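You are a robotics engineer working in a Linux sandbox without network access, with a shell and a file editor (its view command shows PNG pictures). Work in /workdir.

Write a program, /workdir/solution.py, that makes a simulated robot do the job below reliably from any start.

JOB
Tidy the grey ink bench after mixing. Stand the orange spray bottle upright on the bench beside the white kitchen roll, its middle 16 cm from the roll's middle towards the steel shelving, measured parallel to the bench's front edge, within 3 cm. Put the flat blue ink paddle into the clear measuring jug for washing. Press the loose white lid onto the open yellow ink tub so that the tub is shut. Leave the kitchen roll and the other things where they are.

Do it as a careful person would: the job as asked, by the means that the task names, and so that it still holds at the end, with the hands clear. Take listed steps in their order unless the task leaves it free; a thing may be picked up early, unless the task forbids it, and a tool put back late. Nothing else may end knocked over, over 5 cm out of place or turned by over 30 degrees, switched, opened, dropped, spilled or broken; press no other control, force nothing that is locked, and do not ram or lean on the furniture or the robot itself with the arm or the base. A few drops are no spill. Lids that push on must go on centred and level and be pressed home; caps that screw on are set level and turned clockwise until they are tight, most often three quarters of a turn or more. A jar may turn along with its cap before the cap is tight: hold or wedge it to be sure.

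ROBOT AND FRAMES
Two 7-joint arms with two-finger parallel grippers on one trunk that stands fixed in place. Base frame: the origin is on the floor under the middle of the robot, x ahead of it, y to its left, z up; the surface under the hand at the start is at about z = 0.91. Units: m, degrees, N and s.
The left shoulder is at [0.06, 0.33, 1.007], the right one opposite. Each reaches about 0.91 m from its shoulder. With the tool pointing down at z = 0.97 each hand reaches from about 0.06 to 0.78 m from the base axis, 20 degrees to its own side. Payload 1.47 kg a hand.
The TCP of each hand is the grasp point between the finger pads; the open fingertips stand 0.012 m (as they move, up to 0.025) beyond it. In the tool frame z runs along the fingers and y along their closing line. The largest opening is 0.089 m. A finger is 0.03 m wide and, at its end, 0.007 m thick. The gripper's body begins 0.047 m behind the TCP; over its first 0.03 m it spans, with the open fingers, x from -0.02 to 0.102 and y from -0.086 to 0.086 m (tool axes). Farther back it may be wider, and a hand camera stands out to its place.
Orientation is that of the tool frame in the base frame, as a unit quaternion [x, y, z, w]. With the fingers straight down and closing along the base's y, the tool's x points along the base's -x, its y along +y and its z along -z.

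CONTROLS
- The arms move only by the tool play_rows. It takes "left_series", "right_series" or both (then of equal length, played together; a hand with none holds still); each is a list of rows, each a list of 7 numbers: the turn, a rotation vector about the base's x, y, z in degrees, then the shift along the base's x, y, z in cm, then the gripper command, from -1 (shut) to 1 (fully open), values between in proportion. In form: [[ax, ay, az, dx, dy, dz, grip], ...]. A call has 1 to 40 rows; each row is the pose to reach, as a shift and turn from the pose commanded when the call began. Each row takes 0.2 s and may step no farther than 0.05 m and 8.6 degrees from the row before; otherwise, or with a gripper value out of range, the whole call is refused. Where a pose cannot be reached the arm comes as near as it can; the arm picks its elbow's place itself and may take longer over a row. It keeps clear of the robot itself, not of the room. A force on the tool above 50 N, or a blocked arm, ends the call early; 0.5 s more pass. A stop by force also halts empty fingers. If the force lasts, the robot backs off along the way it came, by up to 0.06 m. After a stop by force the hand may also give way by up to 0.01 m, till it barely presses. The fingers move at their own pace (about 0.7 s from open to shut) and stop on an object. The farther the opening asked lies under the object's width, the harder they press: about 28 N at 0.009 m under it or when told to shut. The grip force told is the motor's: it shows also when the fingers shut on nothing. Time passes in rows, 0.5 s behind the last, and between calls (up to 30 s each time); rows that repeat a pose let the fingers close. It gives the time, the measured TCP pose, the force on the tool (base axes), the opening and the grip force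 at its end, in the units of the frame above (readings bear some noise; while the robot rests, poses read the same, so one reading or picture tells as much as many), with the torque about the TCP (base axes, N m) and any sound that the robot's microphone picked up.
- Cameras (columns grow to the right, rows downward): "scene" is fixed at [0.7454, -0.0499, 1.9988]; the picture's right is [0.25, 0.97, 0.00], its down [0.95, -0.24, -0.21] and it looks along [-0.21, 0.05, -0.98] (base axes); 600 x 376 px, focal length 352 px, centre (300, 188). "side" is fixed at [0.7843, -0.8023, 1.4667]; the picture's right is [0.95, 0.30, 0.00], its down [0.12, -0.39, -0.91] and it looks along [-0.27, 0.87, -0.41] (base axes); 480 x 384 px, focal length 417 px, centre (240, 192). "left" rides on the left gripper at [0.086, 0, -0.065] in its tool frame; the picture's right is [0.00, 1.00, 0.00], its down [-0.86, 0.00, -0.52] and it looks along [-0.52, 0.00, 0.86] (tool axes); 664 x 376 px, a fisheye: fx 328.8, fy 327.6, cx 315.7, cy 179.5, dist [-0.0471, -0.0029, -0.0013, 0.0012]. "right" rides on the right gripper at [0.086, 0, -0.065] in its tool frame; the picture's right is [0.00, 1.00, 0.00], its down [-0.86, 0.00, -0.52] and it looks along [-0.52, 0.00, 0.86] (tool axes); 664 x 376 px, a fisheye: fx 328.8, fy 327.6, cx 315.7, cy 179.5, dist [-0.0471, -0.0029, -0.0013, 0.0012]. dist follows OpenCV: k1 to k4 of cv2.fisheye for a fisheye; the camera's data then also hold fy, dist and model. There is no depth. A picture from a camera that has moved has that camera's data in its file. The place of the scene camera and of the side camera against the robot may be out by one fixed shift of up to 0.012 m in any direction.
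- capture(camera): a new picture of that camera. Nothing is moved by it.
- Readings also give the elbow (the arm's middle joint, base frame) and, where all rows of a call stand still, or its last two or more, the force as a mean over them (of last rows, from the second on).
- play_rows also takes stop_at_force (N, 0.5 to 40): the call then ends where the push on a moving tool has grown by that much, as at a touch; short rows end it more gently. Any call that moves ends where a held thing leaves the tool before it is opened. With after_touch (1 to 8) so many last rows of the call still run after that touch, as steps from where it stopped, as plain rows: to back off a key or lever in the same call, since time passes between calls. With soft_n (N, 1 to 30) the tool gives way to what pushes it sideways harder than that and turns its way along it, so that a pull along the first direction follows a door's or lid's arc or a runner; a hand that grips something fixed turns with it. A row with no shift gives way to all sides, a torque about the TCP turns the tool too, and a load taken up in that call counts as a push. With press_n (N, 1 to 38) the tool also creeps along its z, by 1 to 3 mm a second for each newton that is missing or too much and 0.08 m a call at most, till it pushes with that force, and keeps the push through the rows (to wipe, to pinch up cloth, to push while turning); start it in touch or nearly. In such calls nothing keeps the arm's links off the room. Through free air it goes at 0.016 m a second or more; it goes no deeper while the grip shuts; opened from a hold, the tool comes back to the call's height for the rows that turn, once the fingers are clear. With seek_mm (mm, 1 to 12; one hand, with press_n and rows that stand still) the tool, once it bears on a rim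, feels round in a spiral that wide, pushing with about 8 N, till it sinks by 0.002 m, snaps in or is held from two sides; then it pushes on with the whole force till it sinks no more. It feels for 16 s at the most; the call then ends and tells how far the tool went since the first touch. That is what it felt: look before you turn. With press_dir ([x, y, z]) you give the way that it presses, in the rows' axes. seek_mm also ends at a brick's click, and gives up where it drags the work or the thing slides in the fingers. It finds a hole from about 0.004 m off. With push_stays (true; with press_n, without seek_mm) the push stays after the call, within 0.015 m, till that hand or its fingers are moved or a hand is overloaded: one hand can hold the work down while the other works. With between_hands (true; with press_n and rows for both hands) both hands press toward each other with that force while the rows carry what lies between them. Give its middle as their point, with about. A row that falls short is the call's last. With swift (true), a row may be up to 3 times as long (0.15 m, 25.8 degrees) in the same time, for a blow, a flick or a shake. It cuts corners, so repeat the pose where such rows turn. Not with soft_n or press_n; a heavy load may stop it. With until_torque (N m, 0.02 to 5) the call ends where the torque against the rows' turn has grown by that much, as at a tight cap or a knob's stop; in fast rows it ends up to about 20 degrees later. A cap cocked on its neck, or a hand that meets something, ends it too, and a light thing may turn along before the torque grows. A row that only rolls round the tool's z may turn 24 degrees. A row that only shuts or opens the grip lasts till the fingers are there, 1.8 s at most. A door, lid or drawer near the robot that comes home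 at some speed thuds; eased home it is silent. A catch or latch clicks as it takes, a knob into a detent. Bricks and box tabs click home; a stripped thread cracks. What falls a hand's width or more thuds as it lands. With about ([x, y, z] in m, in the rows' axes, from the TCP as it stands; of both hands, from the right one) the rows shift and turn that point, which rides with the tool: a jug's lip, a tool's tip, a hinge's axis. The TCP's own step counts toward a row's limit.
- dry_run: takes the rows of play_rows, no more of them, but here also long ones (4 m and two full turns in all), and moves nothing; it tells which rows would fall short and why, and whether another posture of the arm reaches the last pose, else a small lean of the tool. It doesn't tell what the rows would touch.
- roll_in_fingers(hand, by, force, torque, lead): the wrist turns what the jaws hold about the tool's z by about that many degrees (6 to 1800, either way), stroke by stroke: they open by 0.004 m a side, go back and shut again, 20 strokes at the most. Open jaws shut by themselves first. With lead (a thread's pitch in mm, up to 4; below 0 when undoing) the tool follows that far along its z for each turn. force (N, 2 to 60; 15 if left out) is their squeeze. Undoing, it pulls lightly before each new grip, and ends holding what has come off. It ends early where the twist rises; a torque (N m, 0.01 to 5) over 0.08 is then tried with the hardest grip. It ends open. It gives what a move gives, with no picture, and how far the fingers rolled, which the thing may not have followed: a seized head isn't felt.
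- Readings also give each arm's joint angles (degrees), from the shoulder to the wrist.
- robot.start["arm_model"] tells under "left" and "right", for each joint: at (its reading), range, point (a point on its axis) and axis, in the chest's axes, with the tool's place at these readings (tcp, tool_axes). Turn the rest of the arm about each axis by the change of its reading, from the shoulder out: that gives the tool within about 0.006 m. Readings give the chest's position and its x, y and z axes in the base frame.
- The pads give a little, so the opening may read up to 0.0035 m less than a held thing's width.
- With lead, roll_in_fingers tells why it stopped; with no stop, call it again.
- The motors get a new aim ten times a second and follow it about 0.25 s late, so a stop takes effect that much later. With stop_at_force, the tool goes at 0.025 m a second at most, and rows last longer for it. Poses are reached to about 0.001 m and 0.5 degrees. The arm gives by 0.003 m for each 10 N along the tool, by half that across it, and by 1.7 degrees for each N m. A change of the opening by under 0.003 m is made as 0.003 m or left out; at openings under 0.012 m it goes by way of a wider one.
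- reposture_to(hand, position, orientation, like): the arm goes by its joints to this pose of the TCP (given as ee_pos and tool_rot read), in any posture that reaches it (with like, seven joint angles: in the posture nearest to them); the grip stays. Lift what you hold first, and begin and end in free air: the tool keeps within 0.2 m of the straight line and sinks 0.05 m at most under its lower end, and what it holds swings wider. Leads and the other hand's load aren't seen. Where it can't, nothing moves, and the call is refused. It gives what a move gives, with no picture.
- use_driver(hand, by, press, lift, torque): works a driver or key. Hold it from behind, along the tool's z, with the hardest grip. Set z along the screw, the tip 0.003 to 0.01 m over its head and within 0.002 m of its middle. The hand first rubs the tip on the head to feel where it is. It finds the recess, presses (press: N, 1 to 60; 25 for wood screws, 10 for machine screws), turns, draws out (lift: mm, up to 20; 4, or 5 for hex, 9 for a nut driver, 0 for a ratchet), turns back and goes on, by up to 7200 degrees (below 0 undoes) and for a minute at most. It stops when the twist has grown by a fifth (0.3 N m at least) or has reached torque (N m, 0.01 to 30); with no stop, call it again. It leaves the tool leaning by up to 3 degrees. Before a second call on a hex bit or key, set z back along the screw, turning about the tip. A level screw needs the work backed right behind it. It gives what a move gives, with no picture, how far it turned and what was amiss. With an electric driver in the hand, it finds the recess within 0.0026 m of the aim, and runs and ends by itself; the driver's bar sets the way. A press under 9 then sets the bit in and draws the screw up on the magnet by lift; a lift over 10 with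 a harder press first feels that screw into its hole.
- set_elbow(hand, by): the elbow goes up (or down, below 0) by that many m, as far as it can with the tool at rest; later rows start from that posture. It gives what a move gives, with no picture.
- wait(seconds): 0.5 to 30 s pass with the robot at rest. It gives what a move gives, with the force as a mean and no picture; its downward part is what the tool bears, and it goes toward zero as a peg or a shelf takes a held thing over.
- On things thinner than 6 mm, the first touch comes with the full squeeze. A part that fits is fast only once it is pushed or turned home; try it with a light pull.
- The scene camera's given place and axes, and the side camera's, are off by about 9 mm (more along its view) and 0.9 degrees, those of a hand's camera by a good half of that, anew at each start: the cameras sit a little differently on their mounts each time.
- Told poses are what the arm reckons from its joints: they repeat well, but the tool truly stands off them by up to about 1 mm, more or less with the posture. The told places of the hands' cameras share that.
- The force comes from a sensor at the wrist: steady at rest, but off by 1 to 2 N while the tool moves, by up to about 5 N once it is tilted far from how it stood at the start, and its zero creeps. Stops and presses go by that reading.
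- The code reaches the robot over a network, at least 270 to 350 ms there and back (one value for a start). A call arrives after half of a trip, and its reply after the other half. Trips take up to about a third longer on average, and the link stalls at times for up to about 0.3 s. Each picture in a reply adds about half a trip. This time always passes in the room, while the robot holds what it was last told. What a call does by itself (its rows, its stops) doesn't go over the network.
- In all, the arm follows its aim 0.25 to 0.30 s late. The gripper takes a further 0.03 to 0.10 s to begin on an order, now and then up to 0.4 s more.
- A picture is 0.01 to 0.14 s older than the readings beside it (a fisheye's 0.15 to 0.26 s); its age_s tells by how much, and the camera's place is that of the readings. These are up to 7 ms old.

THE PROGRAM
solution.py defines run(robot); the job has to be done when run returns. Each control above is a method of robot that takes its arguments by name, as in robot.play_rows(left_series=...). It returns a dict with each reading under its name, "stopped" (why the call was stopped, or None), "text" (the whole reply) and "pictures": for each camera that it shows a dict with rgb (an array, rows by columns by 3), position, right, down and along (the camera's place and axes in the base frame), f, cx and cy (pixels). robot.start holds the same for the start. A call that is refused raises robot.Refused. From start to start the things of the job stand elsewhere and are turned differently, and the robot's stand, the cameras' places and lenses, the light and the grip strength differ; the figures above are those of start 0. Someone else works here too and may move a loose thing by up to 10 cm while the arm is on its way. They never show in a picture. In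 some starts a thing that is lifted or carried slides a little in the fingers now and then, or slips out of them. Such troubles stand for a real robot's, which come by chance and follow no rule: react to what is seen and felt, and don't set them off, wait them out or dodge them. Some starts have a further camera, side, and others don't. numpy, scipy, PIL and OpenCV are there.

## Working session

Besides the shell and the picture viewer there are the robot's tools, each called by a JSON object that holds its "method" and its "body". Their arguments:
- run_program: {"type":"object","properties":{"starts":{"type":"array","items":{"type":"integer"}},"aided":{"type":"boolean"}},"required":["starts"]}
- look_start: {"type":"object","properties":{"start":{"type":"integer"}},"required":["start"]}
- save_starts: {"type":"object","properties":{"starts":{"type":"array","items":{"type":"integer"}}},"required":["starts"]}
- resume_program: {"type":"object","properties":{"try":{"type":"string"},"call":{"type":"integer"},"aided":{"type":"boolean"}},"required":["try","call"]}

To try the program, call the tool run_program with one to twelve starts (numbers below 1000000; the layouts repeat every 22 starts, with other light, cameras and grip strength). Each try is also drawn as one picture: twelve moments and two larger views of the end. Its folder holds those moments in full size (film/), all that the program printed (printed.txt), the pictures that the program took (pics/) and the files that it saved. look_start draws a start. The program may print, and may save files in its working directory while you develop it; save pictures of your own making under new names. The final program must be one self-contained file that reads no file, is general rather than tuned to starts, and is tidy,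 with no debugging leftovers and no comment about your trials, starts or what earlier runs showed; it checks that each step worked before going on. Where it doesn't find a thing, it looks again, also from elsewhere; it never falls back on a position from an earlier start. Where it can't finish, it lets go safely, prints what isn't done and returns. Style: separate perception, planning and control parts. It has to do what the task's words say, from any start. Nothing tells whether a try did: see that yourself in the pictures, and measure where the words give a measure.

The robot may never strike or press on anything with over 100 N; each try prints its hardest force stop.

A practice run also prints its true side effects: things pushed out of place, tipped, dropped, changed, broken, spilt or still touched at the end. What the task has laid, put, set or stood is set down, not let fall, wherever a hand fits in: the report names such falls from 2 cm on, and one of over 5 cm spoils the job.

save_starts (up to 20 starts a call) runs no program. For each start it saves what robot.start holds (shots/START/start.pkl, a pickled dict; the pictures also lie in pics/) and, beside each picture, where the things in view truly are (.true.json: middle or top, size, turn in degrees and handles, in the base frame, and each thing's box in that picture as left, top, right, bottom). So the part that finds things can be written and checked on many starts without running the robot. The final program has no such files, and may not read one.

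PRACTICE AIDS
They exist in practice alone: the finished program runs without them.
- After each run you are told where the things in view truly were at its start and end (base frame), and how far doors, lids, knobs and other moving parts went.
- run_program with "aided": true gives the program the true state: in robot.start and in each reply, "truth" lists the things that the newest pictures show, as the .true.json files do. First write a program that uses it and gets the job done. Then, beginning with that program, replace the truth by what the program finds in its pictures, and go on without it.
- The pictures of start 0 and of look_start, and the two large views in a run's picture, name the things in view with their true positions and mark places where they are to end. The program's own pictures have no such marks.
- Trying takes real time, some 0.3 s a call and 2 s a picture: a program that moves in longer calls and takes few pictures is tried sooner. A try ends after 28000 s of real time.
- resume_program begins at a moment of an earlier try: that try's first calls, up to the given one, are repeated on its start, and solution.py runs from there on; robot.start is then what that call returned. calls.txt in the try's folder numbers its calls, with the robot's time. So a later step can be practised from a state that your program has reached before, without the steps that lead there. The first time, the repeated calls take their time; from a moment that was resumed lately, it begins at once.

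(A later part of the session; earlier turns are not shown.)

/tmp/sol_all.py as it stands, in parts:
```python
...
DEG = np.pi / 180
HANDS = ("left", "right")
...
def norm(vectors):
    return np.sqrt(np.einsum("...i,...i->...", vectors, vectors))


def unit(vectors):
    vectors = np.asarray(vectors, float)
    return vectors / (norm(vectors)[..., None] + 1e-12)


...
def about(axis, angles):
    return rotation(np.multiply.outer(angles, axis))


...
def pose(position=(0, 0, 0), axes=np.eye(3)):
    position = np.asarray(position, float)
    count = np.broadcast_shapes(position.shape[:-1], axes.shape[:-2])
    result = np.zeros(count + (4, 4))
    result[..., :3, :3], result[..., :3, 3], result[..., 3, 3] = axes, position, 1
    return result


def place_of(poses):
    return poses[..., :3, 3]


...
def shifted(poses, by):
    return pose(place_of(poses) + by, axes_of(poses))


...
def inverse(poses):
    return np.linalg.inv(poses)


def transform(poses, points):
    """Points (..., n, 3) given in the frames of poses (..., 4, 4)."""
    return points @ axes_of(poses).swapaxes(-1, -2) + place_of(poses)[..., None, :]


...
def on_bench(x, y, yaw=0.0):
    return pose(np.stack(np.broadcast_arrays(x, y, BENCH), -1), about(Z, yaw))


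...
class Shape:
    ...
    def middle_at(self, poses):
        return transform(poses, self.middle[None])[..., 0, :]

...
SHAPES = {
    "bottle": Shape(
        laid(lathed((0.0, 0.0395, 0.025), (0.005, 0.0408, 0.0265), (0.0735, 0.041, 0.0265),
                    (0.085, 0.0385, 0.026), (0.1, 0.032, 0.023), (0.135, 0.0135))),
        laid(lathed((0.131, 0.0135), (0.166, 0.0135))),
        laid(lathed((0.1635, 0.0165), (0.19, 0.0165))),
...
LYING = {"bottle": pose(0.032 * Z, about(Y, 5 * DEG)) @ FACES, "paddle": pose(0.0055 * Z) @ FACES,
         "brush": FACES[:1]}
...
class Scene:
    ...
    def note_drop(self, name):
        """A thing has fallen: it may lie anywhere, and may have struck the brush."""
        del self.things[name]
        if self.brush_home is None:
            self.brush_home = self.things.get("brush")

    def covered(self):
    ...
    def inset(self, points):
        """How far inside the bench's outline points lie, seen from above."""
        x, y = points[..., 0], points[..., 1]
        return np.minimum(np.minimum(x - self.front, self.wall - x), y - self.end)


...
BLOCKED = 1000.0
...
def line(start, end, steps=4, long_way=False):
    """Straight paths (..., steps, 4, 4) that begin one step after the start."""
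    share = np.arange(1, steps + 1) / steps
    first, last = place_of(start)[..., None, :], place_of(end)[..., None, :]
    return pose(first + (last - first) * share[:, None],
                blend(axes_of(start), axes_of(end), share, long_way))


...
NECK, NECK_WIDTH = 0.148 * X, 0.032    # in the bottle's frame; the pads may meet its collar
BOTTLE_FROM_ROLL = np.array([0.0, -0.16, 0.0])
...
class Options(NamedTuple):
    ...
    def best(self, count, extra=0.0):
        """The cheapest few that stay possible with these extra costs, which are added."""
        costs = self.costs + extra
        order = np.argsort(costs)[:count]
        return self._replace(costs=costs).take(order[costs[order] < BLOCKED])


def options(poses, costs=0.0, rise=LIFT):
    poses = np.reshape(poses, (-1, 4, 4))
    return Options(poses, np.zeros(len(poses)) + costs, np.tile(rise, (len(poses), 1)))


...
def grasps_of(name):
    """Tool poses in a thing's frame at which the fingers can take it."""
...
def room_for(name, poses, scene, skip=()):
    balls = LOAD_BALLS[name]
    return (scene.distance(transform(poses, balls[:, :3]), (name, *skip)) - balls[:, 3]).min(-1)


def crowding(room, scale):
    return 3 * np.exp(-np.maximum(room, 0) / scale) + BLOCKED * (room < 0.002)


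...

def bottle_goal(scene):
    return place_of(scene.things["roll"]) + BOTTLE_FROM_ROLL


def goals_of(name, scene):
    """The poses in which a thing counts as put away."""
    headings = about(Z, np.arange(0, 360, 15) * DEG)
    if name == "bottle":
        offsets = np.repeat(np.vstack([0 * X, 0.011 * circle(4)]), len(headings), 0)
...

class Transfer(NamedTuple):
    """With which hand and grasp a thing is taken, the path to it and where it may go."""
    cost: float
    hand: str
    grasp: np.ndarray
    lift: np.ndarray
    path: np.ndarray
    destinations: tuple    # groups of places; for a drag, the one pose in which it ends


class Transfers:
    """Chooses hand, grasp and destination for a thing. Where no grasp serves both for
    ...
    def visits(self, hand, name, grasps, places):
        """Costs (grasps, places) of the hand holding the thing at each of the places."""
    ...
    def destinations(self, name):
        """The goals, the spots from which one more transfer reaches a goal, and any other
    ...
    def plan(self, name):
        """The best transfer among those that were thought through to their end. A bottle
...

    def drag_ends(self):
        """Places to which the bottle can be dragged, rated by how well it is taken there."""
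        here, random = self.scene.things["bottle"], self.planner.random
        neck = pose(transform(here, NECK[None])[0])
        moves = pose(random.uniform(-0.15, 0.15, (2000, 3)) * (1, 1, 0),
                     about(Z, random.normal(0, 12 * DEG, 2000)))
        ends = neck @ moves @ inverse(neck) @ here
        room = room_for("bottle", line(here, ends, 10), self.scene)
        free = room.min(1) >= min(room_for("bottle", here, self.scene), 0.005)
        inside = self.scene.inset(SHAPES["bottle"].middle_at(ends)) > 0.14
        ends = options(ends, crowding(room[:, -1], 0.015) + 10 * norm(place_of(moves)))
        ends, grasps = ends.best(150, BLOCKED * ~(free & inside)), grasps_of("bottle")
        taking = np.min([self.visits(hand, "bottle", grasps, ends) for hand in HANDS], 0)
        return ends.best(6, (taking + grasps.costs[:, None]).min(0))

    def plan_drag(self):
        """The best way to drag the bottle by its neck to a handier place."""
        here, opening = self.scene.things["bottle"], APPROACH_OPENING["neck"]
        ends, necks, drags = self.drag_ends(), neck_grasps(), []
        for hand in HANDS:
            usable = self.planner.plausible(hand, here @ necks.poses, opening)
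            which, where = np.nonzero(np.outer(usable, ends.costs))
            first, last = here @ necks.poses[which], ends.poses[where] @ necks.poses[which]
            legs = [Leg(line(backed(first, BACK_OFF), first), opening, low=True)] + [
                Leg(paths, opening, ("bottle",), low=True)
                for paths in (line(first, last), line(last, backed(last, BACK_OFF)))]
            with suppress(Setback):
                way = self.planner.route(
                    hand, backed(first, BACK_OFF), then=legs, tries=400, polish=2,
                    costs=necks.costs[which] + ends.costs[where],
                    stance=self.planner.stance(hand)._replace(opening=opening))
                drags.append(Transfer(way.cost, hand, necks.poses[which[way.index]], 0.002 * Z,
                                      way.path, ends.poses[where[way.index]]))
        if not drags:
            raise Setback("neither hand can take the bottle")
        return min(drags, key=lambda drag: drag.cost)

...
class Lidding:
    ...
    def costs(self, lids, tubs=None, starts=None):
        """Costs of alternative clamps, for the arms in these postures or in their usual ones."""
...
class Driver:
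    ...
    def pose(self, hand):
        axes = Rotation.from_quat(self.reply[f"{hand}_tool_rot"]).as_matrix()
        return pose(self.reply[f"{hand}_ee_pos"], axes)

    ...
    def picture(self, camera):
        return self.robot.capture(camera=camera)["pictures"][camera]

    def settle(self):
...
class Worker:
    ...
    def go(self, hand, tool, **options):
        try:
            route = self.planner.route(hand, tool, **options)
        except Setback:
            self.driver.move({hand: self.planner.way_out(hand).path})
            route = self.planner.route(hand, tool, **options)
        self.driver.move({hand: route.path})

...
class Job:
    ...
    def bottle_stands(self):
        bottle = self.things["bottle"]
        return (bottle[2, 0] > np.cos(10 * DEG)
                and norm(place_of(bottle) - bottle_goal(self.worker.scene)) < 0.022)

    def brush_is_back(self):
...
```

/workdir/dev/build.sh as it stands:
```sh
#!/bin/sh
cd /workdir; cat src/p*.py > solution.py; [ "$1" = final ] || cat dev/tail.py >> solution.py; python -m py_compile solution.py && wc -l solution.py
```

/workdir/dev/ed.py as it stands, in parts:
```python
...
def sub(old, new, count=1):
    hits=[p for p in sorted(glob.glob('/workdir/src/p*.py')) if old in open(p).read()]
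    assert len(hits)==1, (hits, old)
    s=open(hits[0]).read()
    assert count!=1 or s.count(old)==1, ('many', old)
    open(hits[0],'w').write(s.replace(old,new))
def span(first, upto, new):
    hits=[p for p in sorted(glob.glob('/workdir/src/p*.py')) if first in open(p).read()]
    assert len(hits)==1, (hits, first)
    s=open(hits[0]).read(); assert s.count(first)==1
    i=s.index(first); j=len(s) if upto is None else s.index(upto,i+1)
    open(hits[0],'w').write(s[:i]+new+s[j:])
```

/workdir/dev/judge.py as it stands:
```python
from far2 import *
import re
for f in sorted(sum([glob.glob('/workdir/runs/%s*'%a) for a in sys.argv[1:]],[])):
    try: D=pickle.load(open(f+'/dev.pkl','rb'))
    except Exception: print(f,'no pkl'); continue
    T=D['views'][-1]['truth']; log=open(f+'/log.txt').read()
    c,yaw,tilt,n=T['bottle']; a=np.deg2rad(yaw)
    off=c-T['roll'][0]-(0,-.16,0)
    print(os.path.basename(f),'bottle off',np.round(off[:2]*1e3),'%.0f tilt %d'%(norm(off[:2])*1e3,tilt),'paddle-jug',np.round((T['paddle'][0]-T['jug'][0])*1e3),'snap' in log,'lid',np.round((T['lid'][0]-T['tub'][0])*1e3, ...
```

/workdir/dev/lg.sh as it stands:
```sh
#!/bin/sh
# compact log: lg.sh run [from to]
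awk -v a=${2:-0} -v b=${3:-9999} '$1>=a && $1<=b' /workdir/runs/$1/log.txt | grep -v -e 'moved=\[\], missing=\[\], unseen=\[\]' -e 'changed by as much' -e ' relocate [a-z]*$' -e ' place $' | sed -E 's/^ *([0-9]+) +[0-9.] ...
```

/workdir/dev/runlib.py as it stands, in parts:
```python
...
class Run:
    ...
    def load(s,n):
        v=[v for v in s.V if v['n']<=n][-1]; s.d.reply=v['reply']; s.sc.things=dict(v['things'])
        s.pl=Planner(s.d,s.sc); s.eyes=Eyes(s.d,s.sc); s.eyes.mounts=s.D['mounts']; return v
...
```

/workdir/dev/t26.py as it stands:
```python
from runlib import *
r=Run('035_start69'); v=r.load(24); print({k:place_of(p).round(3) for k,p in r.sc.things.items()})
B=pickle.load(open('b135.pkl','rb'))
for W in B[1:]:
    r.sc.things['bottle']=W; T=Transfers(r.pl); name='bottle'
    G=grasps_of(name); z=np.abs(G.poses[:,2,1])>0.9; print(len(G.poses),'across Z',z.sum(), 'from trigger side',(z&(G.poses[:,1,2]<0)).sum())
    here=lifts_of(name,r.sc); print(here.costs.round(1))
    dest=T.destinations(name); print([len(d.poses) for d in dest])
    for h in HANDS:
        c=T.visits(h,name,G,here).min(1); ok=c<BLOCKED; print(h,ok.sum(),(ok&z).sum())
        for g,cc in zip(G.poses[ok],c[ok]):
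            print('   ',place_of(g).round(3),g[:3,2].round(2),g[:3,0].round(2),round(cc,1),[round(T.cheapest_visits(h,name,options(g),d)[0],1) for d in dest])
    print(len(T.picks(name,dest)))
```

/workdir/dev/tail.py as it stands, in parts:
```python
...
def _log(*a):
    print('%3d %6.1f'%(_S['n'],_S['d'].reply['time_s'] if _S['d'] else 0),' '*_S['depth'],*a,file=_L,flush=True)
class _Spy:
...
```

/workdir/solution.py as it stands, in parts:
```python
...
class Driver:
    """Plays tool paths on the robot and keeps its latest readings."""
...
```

```bash
cd /workdir; cat src/p1b_find.py; cd dev; python t26.py
```

```text
# ----- Round things and the bench, found by edges that agree between the views -----

RINGS = {  # radius and height of each circular edge
    "tub": ((0.0605, 0.108),),
    "lid": ((0.0635, 0.009),),
    "roll": ((0.0555, 0.229), (0.0205, 0.229)),
    "jug": ((0.0595, 0.146), (0.051, 0.045), (0.0515, 0.01)),
}
JUG_HANDLE = mirrored((0.064, 0.01, 0.1345), (0.095, 0.01, 0.1345),   # ends of its edges
                      (0.094, 0.0105, 0.06), (0.094, 0.0105, 0.125),
                      (0.0965, 0.0, 0.125), (0.0965, 0.009, 0.125)).reshape(-1, 2, 3)


def edge_map(views, points):
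    """The views' edges laid onto a level grid of points, as complex numbers with
    twice the gradient's angle, and how many views see each point."""
    total, seen = 0, 0
    for view in views:
        pixels = view.project(points)
        edges, clear = as_complex(sample(view.edges, pixels)), sample(view.clear, pixels)
        along_x, along_y = np.gradient(as_complex(pixels), axis=(0, 1))
        gradient = np.sqrt(edges).conj()
        laid = ((along_x * gradient).real + 1j * (along_y * gradient).real) ** 2
        total = total + laid * (clear * np.abs(edges) / (np.abs(laid) + 1e-9))
        seen = seen + clear
    return total, seen


def edge_support(views, points, tangents):
    """Mean agreement (-1 to 1) of the views' edges with curves through points (..., n, 3),
    and how well these show: a view in which a pixel spans a millimetre counts as one."""
    total, seen = 0, 0
    for view in views:
        pixels = view.project(points)
        heading = as_complex(view.project(points + 0.001 * tangents) - pixels) ** 2
        agreement = -(as_complex(sample(view.edges, pixels)) * heading.conj()).real
        weight = sample(view.clear, pixels) * np.minimum(0.001 / view.pixel_size(points), 1.5)
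        total = total + (weight * agreement / (np.abs(heading) + 1e-9)).mean(-1)
        seen = seen + weight.mean(-1)
    return total / (seen + 0.15), seen


def ring_map(views, rings, area, cell=0.003):
    """How well rings agree with the views, for each place on the bench in an area."""
    score = 0
    for radius, height in rings:
        edges, seen = edge_map(views, grid(area, cell, BENCH + height))
        steps = np.arange(-int(radius / cell) - 2, int(radius / cell) + 3) * cell
        offsets = steps[:, None] + 1j * steps
        band = np.maximum(1 - np.abs(np.abs(offsets) - radius) / cell, 0)
        kernel = np.exp(2j * np.angle(offsets)) * band / band.sum()
        support, seen, across = (
            cv2.filter2D(np.float32(image), -1, weights, borderType=cv2.BORDER_CONSTANT)
            for image, weights in ((edges.real, kernel.real), (seen, np.abs(kernel)),
                                   (edges.imag, kernel.imag)))
        score = score + (support + across) / np.sqrt((seen + 0.5) * len(views))
    return score / len(rings)


def fit_rings(views, rings, guess, reach=0.006):
    """The pose near a guess at which rings agree best with the views, and how well they
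    do; that is None where the views hardly show the place."""
    spokes = circle(60)
    points = np.vstack([spokes * radius + height * Z for radius, height in rings])
    tangents = np.tile(np.cross(Z, spokes), (len(rings), 1))
    steps = grid(((-4, 5), (-4, 5)), 1, 0.0).reshape(-1, 3)
    place = place_of(guess)
    for step in (reach / 4, reach / 12, 0.00015):
        support, seen = edge_support(views, (place + step * steps)[:, None] + points, tangents)
        place = place + step * steps[support.argmax()]
    if seen.mean() < 0.27:
        return guess, None
    return pose(place, axes_of(guess)), support.max()


def find_round(views, name, scene, area, level=0.0):
    """The pose of a round thing at a level over the bench, and how well it is seen."""
    places = grid(area, 0.003, BENCH)
    area = tuple((low - 0.075, high + 0.075) for low, high in area)
    score = ring_map(views, np.add(RINGS[name], (0, level)), area)
    score = score[25:25 + places.shape[0], 25:25 + places.shape[1]]
    if name == "tub" or level:
        ink = colour_votes(views, "yellow", places + INK_LEVEL * Z)
        score *= ink < 0.15 if level else ink > 0.3
    room = scene.distance(places + 0.005 * Z, skip=(name, "paddle", "tub" if level else name))
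    score *= (room > 0.03) & (scene.inset(places) > 0.02)
    best = places.reshape(-1, 3)[score.argmax()]
    found, support = fit_rings(views, RINGS[name], pose(best + level * Z))
    return (turn_jug(views, found) if name == "jug" else found), support or 0.0


def turn_jug(views, jug):
    """The jug's pose, turned so that its handle matches the views."""
    starts, ends = JUG_HANDLE.swapaxes(0, 1)
    points = np.linspace(starts, ends, 10).reshape(-1, 3)
    tangents = np.tile(unit(ends - starts), (10, 1))
    poses = pose(place_of(jug), about(Z, np.arange(0, 360, 1.5) * DEG))
    support, _ = edge_support(views, transform(poses, points),
                              tangents @ axes_of(poses).swapaxes(1, 2))
    return poses[support.argmax()]


def find_bench(views):
    """The bench's front edge and wall (x) and its end at the shelving (y)."""
    points = grid(SEARCH_AREA, 0.003, BENCH)
    edges, seen = edge_map(views, points)
    across = edges.real / (seen + 2)
    xs, ys = points[:, 0, 0], points[0, :, 1]
    along_y = across[:, np.abs(ys) < 0.45].mean(1)
    front, wall = (xs[np.argmax(along_y * side)] for side in (xs < 0.5, xs > 0.75))
    along_x = -across[(xs > front) & (xs < wall)].mean(0)
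    return front, wall, ys[np.argmax(along_x * (ys < -0.4))]


# ----- Coloured things, found by their outlines -----

COLOUR_OF = {"bottle": "orange", "paddle": "blue", "brush": "blue"}


def colour_votes(views, colour, points):
    """The share of the views that show a colour where points lie."""
    votes, seen = 0, 0.5
    for view in views:
        pixels = view.project(points)
        clear = view.sees(points, pixels)
        depth = -sample(view.outline(colour), pixels) * view.pixel_size(points)
        votes, seen = votes + clear * np.clip(0.5 + depth / 0.006, 0, 1), seen + clear
    return votes / seen


def rim_points(view, shape, where):
    """Points of a shape, in its own frame, that form its coloured outline in a view."""
    eye, loops, rims = seen_from(where, place_of(view.pose)), [], []
    for piece in shape.pieces:
        rays = (piece - eye) @ axes_from(piece.mean(0) - eye, (1, 2, 3))
        if rays[:, 2].min() < 0.002:
            return np.zeros((0, 3))
        hull = ConvexHull(rays[:, :2] / rays[:, 2:]).vertices
        loops.append(piece[np.r_[hull, hull[0]]])
    cones = [unit(np.cross(loop[1:] - eye, loop[:-1] - eye)) for loop in loops]
    for loop, own in zip(loops[:shape.coloured], cones):
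        run = np.r_[0, norm(np.diff(loop, axis=0)).cumsum()]
        rim = np.array([np.interp(np.arange(0, run[-1], 0.004), run, part) for part in loop.T]).T
        for cone in cones:
            if cone is not own:
                rim = rim[(unit(rim - eye) @ cone.T).max(1) > 0.002]
        rims.append(rim)
    rim = np.vstack(rims)
    points = transform(where, rim)
    return rim[view.sees(points, view.project(points))]


def fit_outline(views, name, guess, freedom=(0.03, 0.5), frame=None, witnesses=1):
    """The pose near a guess whose outline matches the views best, and the share of
    that outline which the views confirm; it is None where fewer of them than the
    witnesses wanted show the place. Freedom is how far the guess may be off in place
    and in angle, for all axes or for each axis of a frame."""
    shape = SHAPES[name]
    frame = pose(shape.middle_at(guess)) if frame is None else frame
    spread = np.concatenate([np.broadcast_to(part, 3) for part in freedom])
    local = inverse(frame) @ guess

    def varied(values):
        return frame @ pose(values[:3], rotation(values[3:])) @ local

    def misses(where, rims):
        return np.concatenate([
            sample_finely(view.outline(COLOUR_OF[name]), view.project(transform(where, rim)))
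            * view.pixel_size(place_of(where)) for view, rim in zip(views, rims)])

    def residuals(values, rims, noise):
        return np.r_[misses(varied(values * spread), rims) / noise, values]

    where, values = guess, np.zeros(6)
    for scale in (0.008, 0.003, 0.001):
        rims = [rim_points(view, shape, where) for view in views]
        sizes = np.repeat([view.pixel_size(place_of(where)) for view in views],
                          [len(rim) for rim in rims])
        if sum(len(rim) >= 30 for rim in rims) < witnesses:
            return guess, None
        values = least_squares(residuals, values, loss="arctan", f_scale=0.5, max_nfev=15,
                               args=(rims, 3 * np.hypot(scale, sizes))).x
        where = varied(values * spread)
    confirmed = np.abs(misses(where, rims)) < 0.0012 + np.maximum(sizes, 0.001)
    return where, np.average(confirmed, weights=1 / sizes)


def settled(name, where):
    """The pose at rest on the bench that is close to a given one, if there is any."""
    shape = SHAPES[name]
    for rest in RESTS[name]:
        turn = axes_of(where) @ axes_of(rest).T
        result = on_bench(0, 0, np.arctan2(turn[1, 0] - turn[0, 1], turn[0, 0] + turn[1, 1])) @ rest
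        offset = shape.middle_at(where) - shape.middle_at(result)
        if name == "brush" or (turn[2, 2] > np.cos(25 * DEG) and abs(offset[2]) < 0.01):
            return shifted(result, offset * (1, 1, 0))
    return None


def fit_resting(views, name, guess, shift, turn):
    """Like fit_outline; a thing that seems to lie flat on the bench is kept so."""
    flat = settled(name, guess)
    if flat is None:
        return fit_outline(views, name, guess, (shift, turn))
    return fit_outline(views, name, flat, ((shift, shift, 0), (0, 0, turn)))


def nudged(poses, shape, shifts, turns):
    """Poses shifted along a thing's own axes and turned about its middle."""
    return poses @ pose(shape.middle + shifts, rotation(turns)) @ pose(-shape.middle)


def filling(views, name, random):
    """A function that tells how well a thing at some poses fills patches of its colour."""
    shape, colour = SHAPES[name], COLOUR_OF[name]
    points = random.uniform(shape.corners.min(0) - 0.02, shape.corners.max(0) + 0.02, (6000, 3))
    depth = Shape(*shape.pieces[:shape.coloured]).distance(points)
    near = (np.abs(depth - 0.014) < 0.006) & (np.abs(points[:, 2] - shape.middle[2]) < 0.008)
    inside, beside = points[depth < 0][:40], points[near][:40]
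    return lambda poses: (colour_votes(views, colour, transform(poses, inside)).mean(-1)
                          - 0.7 * colour_votes(views, colour, transform(poses, beside)).mean(-1))


def rough_poses(views, name, cells, random):
    """A few distinct poses at which a thing fills cells of its colour, the best first."""
    shape, merit = SHAPES[name], filling(views, name, random)
    first, second = cells[random.integers(len(cells), size=(2, 40000))]
    keep = np.argsort(np.abs(norm(second - first) / shape.radius - 0.9) > 0.6, kind="stable")[:1500]
    length = unit((second - first)[keep] * (1, 1, name != "brush") + 1e-6 * X)
    width = np.cross(Z, length) + random.normal(size=length.shape) * np.abs(length[:, 2:])
    poses = pose((first + second)[keep] / 2, laid(axes_from(length, width))) @ pose(-shape.middle)
    poses = poses[np.argsort(-merit(poses))[:60]]
    for size in (0.014, 0.009, 0.005):
        shifts, turns = random.normal(0, size, (2, 16, len(poses), 3))
        tried = np.concatenate([poses[None], nudged(poses, shape, shifts, 12 * turns)])
        poses = tried[merit(tried).argmax(0), np.arange(len(poses))]
    chosen = []
    for where in poses[np.argsort(-merit(poses))]:
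        if all(norm(place_of(where - other)) > 0.025 or where[:3, 0] @ other[:3, 0] < 0.9
               for other in chosen):
            chosen.append(where)
    return chosen[:5]


def find_coloured(views, name, scene, random):
    """The pose of a coloured thing anywhere over the bench, and how well it is seen."""
    cells = np.vstack([grid(SEARCH_AREA, 0.011, BENCH + height).reshape(-1, 3)
                       for height in np.arange(0.006, 0.25, 0.02)])
    cells = cells[scene.inset(cells) > -0.02]
    cells = cells[colour_votes(views, COLOUR_OF[name], cells) > 0.55]
    turns, best = {"bottle": X, "paddle": Z, "brush": Z}[name] * [[0], [np.pi]], (pose(), 0.0)
    for _ in range(4):
        if len(cells) < 3 or best[1] > 0.8:
            break
        guesses = [nudged(where, SHAPES[name], 0, turn)
                   for where in rough_poses(views, name, cells, random) for turn in turns]
        fits = [fit_outline(views, name, guess, witnesses=2) for guess in guesses]
        fits = sorted((fit for fit in fits if fit[1]), key=lambda fit: -fit[1])[:3]
        fits = [fit_resting(views, name, where, 0.03, 0.5) for where, _ in fits]
        best = max([best, *fits], key=lambda fit: fit[1] or 0.0)
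    return best
{'bottle': array([0.706, 0.132, 0.942]), 'paddle': array([0.385, 0.197, 0.916]), 'brush': array([0.658, 0.103, 0.91 ]), 'tub': array([0.532, 0.041, 0.91 ]), 'roll': array([0.626, 0.526, 0.91 ]), 'lid': array([0.5  , 0.187, 0.91 ]), 'jug': array([ 0.636, -0.203,  0.91 ])}
251 across Z 45 from trigger side 21
[1.2 1.3 1.3 1.3 1.3 1.3 1.3]
[120, 200, 100]
left 15 15
    [0.085 0.012 0.   ] [ 0. -1.  0.] [-1.  0.  0.] 0.7 [np.float64(1000.0), np.float64(1000.0), np.float64(1000.0)]
    [0.085 0.012 0.   ] [ 0.09 -1.    0.  ] [-1.   -0.09  0.  ] 0.6 [np.float64(1000.0), np.float64(1000.0), np.float64(1000.0)]
    [0.085 0.012 0.   ] [ 0.09 -1.    0.  ] [ 1.    0.09 -0.  ] 0.2 [np.float64(1000.0), np.float64(1000.0), np.float64(1000.0)]
    [0.085 0.012 0.   ] [ 0.17 -0.98  0.  ] [ 0.98  0.17 -0.  ] 0.2 [np.float64(1000.0), np.float64(1000.0), np.float64(1000.0)]
    [0.085 0.012 0.   ] [ 0.26 -0.97  0.  ] [ 0.97  0.26 -0.  ] 0.2 [np.float64(1000.0), np.float64(1000.0), np.float64(1000.0)]
    [0.085 0.012 0.   ] [ 0.17 -0.98  0.  ] [-0.98 -0.17  0.  ] 0.5 [np.float64(1000.0), np.float64(1000.0), np.float64(1000.0)]
    [0.085 0.012 0.   ] [ 0.34 -0.94  0.  ] [ 0.94  0.34 -0.  ] 0.2 [np.float64(1000.0), np.float64(1000.0), np.float64(1000.0)]
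    [0.085 0.012 0.   ] [ 0. -1.  0.] [ 1.  0. -0.] 0.2 [np.float64(1000.0), np.float64(1000.0), np.float64(1000.0)]
    [0.085 0.012 0.   ] [ 0.42 -0.91  0.  ] [ 0.91  0.42 -0.  ] 0.2 [np.float64(1000.0), np.float64(1000.0), np.float64(1000.0)]
    [0.085 0.012 0.   ] [ 0.5  -0.87  0.  ] [ 0.87  0.5  -0.  ] 0.2 [np.float64(1000.0), np.float64(1000.0), np.float64(1000.0)]
    [0.085 0.012 0.   ] [ 0.5  -0.87  0.  ] [-0.87 -0.5   0.  ] 0.2 [np.float64(1000.0), np.float64(1000.0), np.float64(1000.0)]
    [0.085 0.012 0.   ] [ 0.26 -0.97  0.  ] [-0.97 -0.26  0.  ] 0.4 [np.float64(1000.0), np.float64(1000.0), np.float64(1000.0)]
    [0.085 0.012 0.   ] [ 0.42 -0.91  0.  ] [-0.91 -0.42  0.  ] 0.3 [np.float64(1000.0), np.float64(1000.0), np.float64(1000.0)]
    [0.085 0.012 0.   ] [ 0.57 -0.82  0.  ] [ 0.82  0.57 -0.  ] 0.2 [np.float64(1000.0), np.float64(1000.0), np.float64(1000.0)]
    [0.085 0.012 0.   ] [ 0.57 -0.82  0.  ] [-0.82 -0.57  0.  ] 0.2 [np.float64(1000.0), np.float64(1000.0), np.float64(1000.0)]
right 0 0
0
251 across Z 45 from trigger side 21
[1.2 1.3 1.3 1.3 1.3 1.3 1.3]
[120, 200, 100]
left 17 17
    [0.085 0.012 0.   ] [ 0. -1.  0.] [-1.  0.  0.] 0.4 [np.float64(1000.0), np.float64(1000.0), np.float64(1000.0)]
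    [0.085 0.012 0.   ] [-0.09 -1.    0.  ] [-1.    0.09  0.  ] 0.4 [np.float64(1000.0), np.float64(1000.0), np.float64(1000.0)]
    [0.085 0.012 0.   ] [ 0.09 -1.    0.  ] [-1.   -0.09  0.  ] 0.3 [np.float64(1000.0), np.float64(1000.0), np.float64(1000.0)]
    [0.085 0.012 0.   ] [-0.17 -0.98  0.  ] [-0.98  0.17  0.  ] 0.4 [np.float64(1000.0), np.float64(1000.0), np.float64(1000.0)]
    [0.085 0.012 0.   ] [ 0.09 -1.    0.  ] [ 1.    0.09 -0.  ] 0.2 [np.float64(1000.0), np.float64(1000.0), np.float64(1000.0)]
    [0.085 0.012 0.   ] [ 0.17 -0.98  0.  ] [ 0.98  0.17 -0.  ] 0.2 [np.float64(1000.0), np.float64(1000.0), np.float64(1000.0)]
    [0.085 0.012 0.   ] [ 0.26 -0.97  0.  ] [ 0.97  0.26 -0.  ] 0.2 [np.float64(1000.0), np.float64(1000.0), np.float64(1000.0)]
    [0.085 0.012 0.   ] [ 0.17 -0.98  0.  ] [-0.98 -0.17  0.  ] 0.3 [np.float64(1000.0), np.float64(1000.0), np.float64(1000.0)]
    [0.085 0.012 0.   ] [ 0.34 -0.94  0.  ] [ 0.94  0.34 -0.  ] 0.2 [np.float64(1000.0), np.float64(1000.0), np.float64(1000.0)]
    [0.085 0.012 0.   ] [ 0. -1.  0.] [ 1.  0. -0.] 0.2 [np.float64(1000.0), np.float64(1000.0), np.float64(1000.0)]
    [0.085 0.012 0.   ] [ 0.42 -0.91  0.  ] [ 0.91  0.42 -0.  ] 0.2 [np.float64(1000.0), np.float64(1000.0), np.float64(1000.0)]
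    [0.085 0.012 0.   ] [ 0.5  -0.87  0.  ] [ 0.87  0.5  -0.  ] 0.2 [np.float64(1000.0), np.float64(1000.0), np.float64(1000.0)]
    [0.085 0.012 0.   ] [ 0.5  -0.87  0.  ] [-0.87 -0.5   0.  ] 0.2 [np.float64(1000.0), np.float64(1000.0), np.float64(1000.0)]
    [0.085 0.012 0.   ] [ 0.26 -0.97  0.  ] [-0.97 -0.26  0.  ] 0.2 [np.float64(1000.0), np.float64(1000.0), np.float64(1000.0)]
    [0.085 0.012 0.   ] [ 0.42 -0.91  0.  ] [-0.91 -0.42  0.  ] 0.2 [np.float64(1000.0), np.float64(1000.0), np.float64(1000.0)]
    [0.085 0.012 0.   ] [ 0.57 -0.82  0.  ] [ 0.82  0.57 -0.  ] 0.3 [np.float64(1000.0), np.float64(1000.0), np.float64(1000.0)]
    [0.085 0.012 0.   ] [ 0.57 -0.82  0.  ] [-0.82 -0.57  0.  ] 0.3 [np.float64(1000.0), np.float64(1000.0), np.float64(1000.0)]
right 0 0
0
```

```bash
cd /workdir; cp -r src src_bak8; cat dev/ed.py; grep -n "brush_home" src/*.py dev/*.py | grep -v final_v1
```

```text
import glob
def sub(old, new, count=1):
    hits=[p for p in sorted(glob.glob('/workdir/src/p*.py')) if old in open(p).read()]
    assert len(hits)==1, (hits, old)
    s=open(hits[0]).read()
    assert count!=1 or s.count(old)==1, ('many', old)
    open(hits[0],'w').write(s.replace(old,new))
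def span(first, upto, new):
    hits=[p for p in sorted(glob.glob('/workdir/src/p*.py')) if first in open(p).read()]
    assert len(hits)==1, (hits, first)
    s=open(hits[0]).read(); assert s.count(first)==1
    i=s.index(first); j=len(s) if upto is None else s.index(upto,i+1)
    open(hits[0],'w').write(s[:i]+new+s[j:])
src/p0_geometry.py:340:        self.brush_home = None    # where the brush stood before anything was dropped
src/p0_geometry.py:361:        if self.brush_home is None:
src/p0_geometry.py:362:            self.brush_home = self.things.get("brush")
src/p2b_places.py:123:        poses = shifted(scene.brush_home, offsets)
src/p4_job.py:511:        offset = inverse(self.worker.scene.brush_home) @ self.things["brush"]
src/p4_job.py:527:        if name == "brush" and self.worker.scene.brush_home is None:
```

```bash
cd /workdir/dev; cat > e_a.py <<'EOF'
from ed import *
sub('''        self.brush_home = None    # where the brush stood before anything was dropped
''','''        self.homes = {}    # where the things stood before anything was dropped
''')
sub('''        """A thing has fallen: it may lie anywhere, and may have struck the brush."""
        del self.things[name]
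        if self.brush_home is None:
            self.brush_home = self.things.get("brush")
''','''        """A thing has fallen: it may lie anywhere, and may have struck others."""
        del self.things[name]
        self.homes = {**self.things, **self.homes}
''')
sub('shifted(scene.brush_home, offsets)','shifted(scene.homes["brush"], offsets)')
sub('inverse(self.worker.scene.brush_home) @','inverse(self.worker.scene.homes["brush"]) @')
sub('self.worker.scene.brush_home is None:','name not in self.worker.scene.homes:')
sub('''def bottle_goal(scene):
    return place_of(scene.things["roll"]) + BOTTLE_FROM_ROLL
''','''def bottle_goal(scene):
    """Where the bottle is to stand. If a fall has nudged the roll, it is a place that
    also suits the roll once that is put straight."""
    roll = scene.things["roll"]
    back = place_of(scene.homes.get("roll", roll) - roll)
    allowance = min(norm(back) / 2, 0.018) if norm(back) < 0.05 else 0.0
    return place_of(roll) + BOTTLE_FROM_ROLL + allowance * unit(back)
''')
sub('''        bottle = self.things["bottle"]
        return (bottle[2, 0] > np.cos(10 * DEG)
                and norm(place_of(bottle) - bottle_goal(self.worker.scene)) < 0.022)
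''','''        bottle, roll = self.things["bottle"], self.things["roll"]
        return (bottle[2, 0] > np.cos(10 * DEG)
                and norm(place_of(bottle) - bottle_goal(self.worker.scene)) < 0.022
                and norm(place_of(bottle - roll) - BOTTLE_FROM_ROLL) < 0.027)
''')
sub('''        return self.robot.capture(camera=camera)["pictures"][camera]
''','''        """A new picture. The openings told with it show whether a load has slipped since."""
        reply = self.robot.capture(camera=camera)
        self.reply = {**self.reply, **{key: reply[key] for key in reply if "gripper_width" in key}}
        return reply["pictures"][camera]
''')
span('    def drag_ends(self):','    def plan_drag(self):','''    def drag_ends(self, count=2000):
        """Poses to which the bottle can be dragged, rated by how well it is taken there.
        If it lies on its edge, it is rolled so far on the way that it then falls flat."""
        here, random = self.scene.things["bottle"], self.planner.random
        neck, on_edge = pose(transform(here, NECK[None])[0]), abs(here[2, 1]) > 0.7
        moves = pose(random.uniform(-0.15, 0.15, (count, 3)) * (1, 1, 0),
                     about(Z, random.normal(0, 12 * DEG, count)))
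        rolls = random.choice((-45 * DEG, 45 * DEG), count) * on_edge
        ends = neck @ moves @ inverse(neck) @ here @ pose(axes=about(X, rolls))
        room = room_for("bottle", line(here, ends, 10), self.scene)
        free = room.min(1) >= min(room_for("bottle", here, self.scene), 0.005)
        inside = self.scene.inset(SHAPES["bottle"].middle_at(ends)) > 0.14
        ends = options(ends, crowding(room[:, -1], 0.015) + 10 * norm(place_of(moves)))
        ends, grasps = ends.best(150, BLOCKED * ~(free & inside)), grasps_of("bottle")
        rests = ends._replace(poses=fallen_flat(ends.poses)) if on_edge else ends
        taking = np.min([self.visits(hand, "bottle", grasps, rests) for hand in HANDS], 0)
        return ends.best(6, (taking + grasps.costs[:, None]).min(0))

''')
sub('''class Transfer(NamedTuple):''','''def fallen_flat(bottles):
    """The poses into which half rolled bottles roll on when they are let go."""
    faces = (bottles[:, 2, 2] < 0).astype(int)
    x, y, _ = (place_of(bottles) + 0.03 * np.sign(bottles[:, 2:3, 2]) * bottles[:, :3, 2] * -1).T
    return on_bench(x, y, np.arctan2(bottles[:, 1, 0], bottles[:, 0, 0])) @ LYING["bottle"][faces]


class Transfer(NamedTuple):''')
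EOF
python e_a.py; cat data.py | head -30
```

```text
import sys,pickle,glob,time,os
import numpy as np
np.set_printoptions(precision=4,suppress=True,linewidth=190)
def load_src(parts=None):
    g={}
    fs=sorted(glob.glob('/workdir/src/p*.py'))
    src=''.join(open(f).read() for f in fs)
    open('/tmp/sol_all.py','w').write(src)
    sys.path.insert(0,'/tmp'); import sol_all; return sol_all
S=load_src()
globals().update({k:v for k,v in vars(S).items() if not k.startswith('__')})
class R: pass
NAMES={'small spray bottle':'bottle','blue ink paddle':'paddle','measuring jug':'jug','yellow ink tub':'tub','yellow ink tub lid':'lid','kitchen roll':'roll','scrubbing brush':'brush','ink bench worktop':'bench'}
def truths(T):
    T=T.values() if isinstance(T,dict) else T
    o={NAMES[t['name']]:t for t in T if t['name'] in NAMES}
    if 'jug' in o:
        j=o['jug']; a=j['yaw']*DEG; j['axis']=np.array(j['centre'])-0.015*np.array([np.cos(a),np.sin(a),0])
    return o
def allballs(d):
    b=[d.balls(h) for h in HANDS]; return np.vstack([x[0] for x in b]),np.r_[b[0][1],b[1][1]]
def survey(folder,cal=True):
    D=pickle.load(open(folder+'/survey.pkl','rb')); r=R(); r.start=D['start']; d=Driver(r)
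    mf=folder+'/mounts.pkl'; M=pickle.load(open(mf,'rb')) if cal and os.path.exists(mf) else {}
    V=[]
    for c,p in r.start['pictures'].items(): V.append(View(c,p,allballs(d),M.get(c,np.eye(4)),{})); V[-1].tag='start'
    for t,c,p,st in D['log']:
        d.reply=st; V.append(View(c,p,allballs(d),M.get(c,np.eye(4)),{})); V[-1].tag=t
    return V,truths(D['truth'])
FOLD=sorted(glob.glob('/workdir/runs/011_*'))+[f'/workdir/runs/010_start{i}' for i in (0,1,3,4,9)]
```

```bash
cd /workdir/dev; cat > e_b.py <<'EOF'
from ed import *
span('def fallen_flat(bottles):','class Transfer(NamedTuple):','''def fallen_flat(bottles):
    """The poses into which half rolled bottles roll on when they are let go."""
    upturned = bottles[:, 2, 2] < 0
    x, y, _ = (place_of(bottles) + np.where(upturned, 0.03, -0.03)[:, None] * bottles[:, :3, 2]).T
    yaws = np.arctan2(bottles[:, 1, 0], bottles[:, 0, 0])
    return on_bench(x, y, yaws) @ LYING["bottle"][upturned.astype(int)]


''')
EOF
python e_b.py; cat > t27.py <<'EOF'
from runlib import *
r=Run('035_start69'); v=r.load(24)
B=pickle.load(open('b135.pkl','rb'))
for W in B[1:]:
    r.sc.things['bottle']=W; T=Transfers(r.pl); t=time.time()
    print(W.round(3))
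    e=T.drag_ends(); print(e.costs.round(1))
    d=T.plan('bottle'); print(d.hand,d.cost,time.time()-t)
    print('first',(W@d.grasp)[:3].round(3)); print('last',(d.destinations@d.grasp)[:3].round(3)); print('end',d.destinations[:3].round(3))
    F=fallen_flat(d.destinations[None])[0]; print('flat',F[:3].round(3))
    r.sc.things['bottle']=F; d=T.plan('bottle'); print(d.hand,d.cost,place_of(d.grasp))
EOF
python t27.py; grep -n "" /workdir/runs/046_start135/calls.txt | sed -n '40,62p' | tr '\n' ' '
```

```text
[[ 0.903  0.031 -0.429  0.559]
 [-0.423 -0.12  -0.898  0.362]
 [-0.08   0.992 -0.095  0.956]
 [ 0.     0.     0.     1.   ]]
[0.7 0.7 0.7 0.7 0.7 0.7]
left 5.632124831435911 17.031417846679688
first [[ 0.904 -0.421  0.071  0.691]
 [-0.417 -0.906 -0.072  0.301]
 [ 0.095  0.035 -0.995  0.961]]
last [[ 0.778 -0.434  0.454  0.682]
 [-0.626 -0.592  0.508  0.292]
 [ 0.048 -0.679 -0.732  0.957]]
end [[ 0.845 -0.366 -0.389  0.565]
 [-0.528 -0.681 -0.507  0.379]
 [-0.08   0.634 -0.769  0.956]]
flat [[ 0.845 -0.53  -0.074  0.553]
 [-0.528 -0.848  0.046  0.364]
 [-0.087  0.    -0.996  0.942]]
left 9.964978793307015 [0.085 0.    0.003]
[[ 0.858  0.033 -0.513  0.573]
 [-0.508 -0.091 -0.856  0.379]
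 [-0.075  0.995 -0.061  0.954]
 [ 0.     0.     0.     1.   ]]
[0.6 0.6 0.7 0.7 0.7 0.7]
left 6.20975321095915 16.709079265594482
first [[ 0.818 -0.513  0.262  0.695]
 [-0.509 -0.856 -0.088  0.306]
 [ 0.27  -0.061 -0.961  0.959]]
last [[ 0.706 -0.374  0.601  0.677]
 [-0.691 -0.55   0.47   0.302]
 [ 0.155 -0.747 -0.647  0.954]]
end [[ 0.869 -0.323 -0.374  0.559]
 [-0.488 -0.678 -0.55   0.383]
 [-0.075  0.661 -0.747  0.954]]
flat [[ 0.868 -0.49  -0.076  0.547]
 [-0.488 -0.872  0.043  0.366]
 [-0.087  0.    -0.996  0.942]]
left 9.87873678501127 [0.085 0.    0.003]
40:40 127.0 s wait 41:41 128.3 s play_rows 42:42 132.1 s play_rows 43:43 137.6 s play_rows 44:44 138.1 s capture 45:45 138.6 s capture 46:46 139.1 s capture 47:47 139.6 s capture 48:48 141.8 s capture 49:49 142.2 s capture 50:50 148.1 s play_rows 51:51 148.4 s capture 52:52 154.1 s play_rows 53:53 154.5 s capture 54:54 160.2 s play_rows 55:55 160.6 s capture 56:56 161.1 s capture 57:57 161.6 s capture 58:58 162.1 s capture 59:59 173.1 s play_rows 60:60 180.7 s play_rows 61:61 181.0 s capture 62:62 181.5 s capture 
```

```bash
cd /workdir; sh dev/build.sh; cat >> solution.py <<'EOF'
_pic=Driver.picture
def _p2(self,camera):
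    if _S['n']<4: _log('capture keys',list(self.robot.capture(camera=camera))) if _S['n']==-1 else None
    return _pic(self,camera)
_note0=_Spy._note
def _note1(s,rep):
    if _S['n']==3: _log('capture keys',list(rep))
    _note0(s,rep)
_Spy._note=_note1
EOF
python -m py_compile solution.py
```

```text
2617 solution.py
```

{"method": "run_program", "body": {"starts": [135,139], "aided": true}}

```text
start 135: the program ran to its end; ended at 656 s after 297 calls; force stops 0; side effects: none; picture: runs/047_start135/film.png
truly, at the start (base frame, m): small spray bottle middle [0.817, 0.127, 0.932], turned 91.0 degrees; ink bench worktop top [0.638, 0.05, 0.91], turned -90.0 degrees; blue ink paddle middle [0.385, 0.197, 0.916], turned 90.0 degrees; measuring jug middle [0.622, -0.2, 0.982], turned 168.0 degrees; yellow ink tub middle [0.531, 0.041, 0.964], turned -92.0 degrees; yellow ink tub lid middle [0.5, 0.187, 0.915], turned 90.0 degrees
truly, at the end (base frame, m): small spray bottle middle [0.625, 0.36, 1.022], turned 106.0 degrees; ink bench worktop top [0.638, 0.05, 0.91], turned -90.0 degrees; blue ink paddle middle [0.662, -0.198, 1.021], turned -162.0 degrees; measuring jug middle [0.622, -0.2, 0.982], turned 168.0 degrees; yellow ink tub middle [0.53, 0.034, 0.964], turned -90.0 degrees; mixing cup middle [0.45, -0.5, 0.955], turned 90.0 degrees; small spray bottle trigger middle [0.634, 0.331, 1.09], turned to -0.0 degrees (shut 0.0, open 20.0)
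truly, parts that move: kitchen scale tare button slides from 0 (shut) to 2 (open) mm: -0 at the start, -0 to -0 on the way, -0 at the end; small spray bottle trigger turns from 0 (shut) to 20 (open) degrees: -0 at the start, -0 to -0 on the way, -0 at the end; top ink bench drawer slides from 0 (shut) to 475 (open) mm: 0 at the start, 0 to 0 on the way, 0 at the end; second ink bench drawer slides from 0 (shut) to 475 (open) mm: 0 at the start, 0 to 0 on the way, 0 at the end; third ink bench drawer slides from 0 (shut) to 475 (open) mm: 0 at the start, 0 to 0 on the way, 0 at the end; left ink bench cupboard door turns from 0 (shut) to 94 (open) degrees: 0 at the start, 0 to 0 on the way, 0 at the end
Setback: the bottle has slipped out of the fingers.
The bench is tidy.

start 139: the program ran to its end; ended at 639 s after 284 calls; force stops 0; side effects: none; picture: runs/047_start139/film.png
truly, at the start (base frame, m): small spray bottle middle [0.767, 0.024, 0.932], turned 91.0 degrees; ink bench worktop top [0.588, 0.0, 0.91], turned -90.0 degrees; blue ink paddle middle [0.335, 0.094, 0.916], turned 90.0 degrees; measuring jug middle [0.821, -0.274, 0.982], turned 136.0 degrees; yellow ink tub middle [0.405, -0.223, 0.964], turned 172.0 degrees; yellow ink tub lid middle [0.45, 0.084, 0.915], turned 90.0 degrees; sponge middle [0.5, -0.42, 0.926]
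truly, at the end (base frame, m): small spray bottle middle [0.6, 0.2, 1.022], turned 92.0 degrees; ink bench worktop top [0.588, 0.0, 0.91], turned -90.0 degrees; blue ink paddle middle [0.813, -0.265, 1.02], turned -46.0 degrees; measuring jug middle [0.821, -0.274, 0.982], turned 136.0 degrees; yellow ink tub middle [0.405, -0.229, 0.964], turned 175.0 degrees; yellow ink tub lid middle [0.405, -0.229, 1.016], turned 93.0 degrees; mixing cup middle [0.4, -0.55, 0.955], turned 90.0 degrees
truly, parts that move: kitchen scale tare button slides from 0 (shut) to 2 (open) mm: -0 at the start, -0 to -0 on the way, -0 at the end; small spray bottle trigger turns from 0 (shut) to 20 (open) degrees: -0 at the start, -0 to -0 on the way, -0 at the end
Setback: the bottle has slipped out of the fingers.
Setback: the paddle is no longer before the fingers.
The bench is tidy.
```

```bash
cd /workdir; grep -n "capture keys" runs/047_start135/log.txt | cut -c1-700; sh dev/lg.sh 047_start135 0 130 | cut -c1-210; cd dev; python judge.py 047
```

```text
2:  3   16.7   capture keys ['stopped', 'text', 'taken', 'truth', 'pictures']
0 tour 
3  capture keys ['stopped','text','taken','truth','pictures']
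20 find bottle err[1.3,3.3,0.2] paddle err[-0.3,1.4,-0.5] brush err[-0.6,1.0,-0.5] tub err[0.9,1.7,-0.5] roll err[0.2,1.9,0.0] lid err[-1.1,1.4,-0.2] jug err[-0.0,1.6,0.0
20 pick bottle
20  plan left c31.3 (.085 .000 .000) tilt25.0 cam+1 
25  m bottle True 0.89 (.706 .134 .942) yaw1 el-5 err[0.7,3.1,0.2] 
27  m bottle True 0.98 (.706 .134 .942) yaw1 el-5 err[0.8,2.7,0.2] 
29  m bottle True 0.98 (.705 .134 .942) yaw1 el-5 err[0.7,3.0,0.2] 
30  grip left .0789 
34 seen bottle (.085 .000 .000) tilt25.2 cam+1 was (.085 .000 -.001) tilt24.9 cam+1 cert 0.99 err[0.0,2.9,0.7] w.0789 tt 95 
35     ! play_rows {'stopped': 'stopped in row 8 (left hand): the held thing left the tool
35  place SETBACK a move was cut short: stopped in row 8 (left hand): the held thing left the tool
43 find bottle err[1.1,3.6,-0.8] 
49  m bottle True 0.94 (.666 .258 .942) yaw3 el-5 err[0.7,3.4,-0.8] 
54 pick bottle
54  plan left c22.6 (.085 .000 .003) tilt10.0 cam+1 
60  m bottle True 0.94 (.666 .257 .942) yaw3 el-5 err[0.2,3.1,-0.8] 
62  m bottle True 0.95 (.665 .256 .942) yaw3 el-5 err[-0.6,2.8,-0.8] 
64  m bottle True 0.83 (.666 .257 .942) yaw3 el-5 err[0.0,3.1,-0.8] 
65  grip left .0789 
69 seen bottle (.084 .000 .004) tilt10.1 cam+1 was (.084 .000 .003) tilt9.9 cam+1 cert 0.96 err[0.0,3.5,0.7] w.0789 tt 95 
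73  seen bottle (.084 .001 .004) tilt10.3 cam+1 was (.084 .000 .004) tilt10.1 cam+1 cert 0.92 err[0.5,2.6,0.5] w.0789 tt 95 
77  seen bottle (.085 .000 .004) tilt10.3 cam+1 was (.084 .001 .004) tilt10.3 cam+1 cert 0.92 err[0.8,2.3,0.8] w.0789 tt 96 
82  seen bottle (.085 .000 .003) tilt10.5 cam+1 was (.085 .000 .004) tilt10.3 cam+1 cert 0.93 err[0.6,2.6,0.7] w.0789 tt 95 
82  lower (.512 .415 .942) yaw-39 el-5
85   touch True dz 0.5 F[ 0.1 -0.4 -4.4] [2,6,-6,118,1,48,-44] 
88   seen bottle (.085 .000 .003) tilt9.9 cam+1 was (.085 .000 .003) tilt10.5 cam+1 cert 0.92 err[0.7,2.1,-0.2] w.0789 tt 95 
97  m bottle True 0.96 (.513 .414 .942) yaw-39 el-5 err[1.9,1.5,0.2] 
102 pick bottle
102  plan left c9.7 (.085 .000 .003) tilt-15.0 cam+1 
107  m bottle True 0.87 (.512 .415 .942) yaw-39 el-5 err[0.6,2.3,0.2] 
109  m bottle True 0.64 (.510 .414 .942) yaw-38 el-5 err[-0.1,2.2,0.2] 
111  m bottle True 0.57 (.511 .416 .942) yaw-40 el-5 err[-0.7,2.6,0.2] 
112  grip left .0792 
116 seen bottle (.084 .000 .003) tilt-14.6 cam+1 was (.086 .001 .003) tilt-15.3 cam+1 cert 0.8 err[1.3,2.0,1.3] w.0792 tt 97 
120  seen bottle (.084 .001 .002) tilt-11.2 cam+1 was (.084 .000 .003) tilt-14.6 cam+1 cert 0.68 err[1.1,2.2,1.2] w.0792 tt 88 
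124  seen bottle (.083 .000 .001) tilt-11.1 cam+1 was (.084 .001 .002) tilt-11.2 cam+1 cert 0.52 err[0.8,3.0,1.6] w.0792 tt 41 
129  seen bottle (.084 .001 .001) tilt-11.1 cam+1 was (.083 .000 .001) tilt-11.1 cam+1 cert 0.84 err[0.0,3.1,1.0] w.0792 tt 5 
129  lower (.624 .371 .910) yaw-165 el90
047_start135 bottle off [ 0. -6.] 6 tilt 0 paddle-jug [25.  5. 39.] True lid [ 0.  0. 52.]
047_start139 bottle off [ 3. -7.] 8 tilt 0 paddle-jug [-19.  19.  38.] True lid [ 0.  0. 52.]
```

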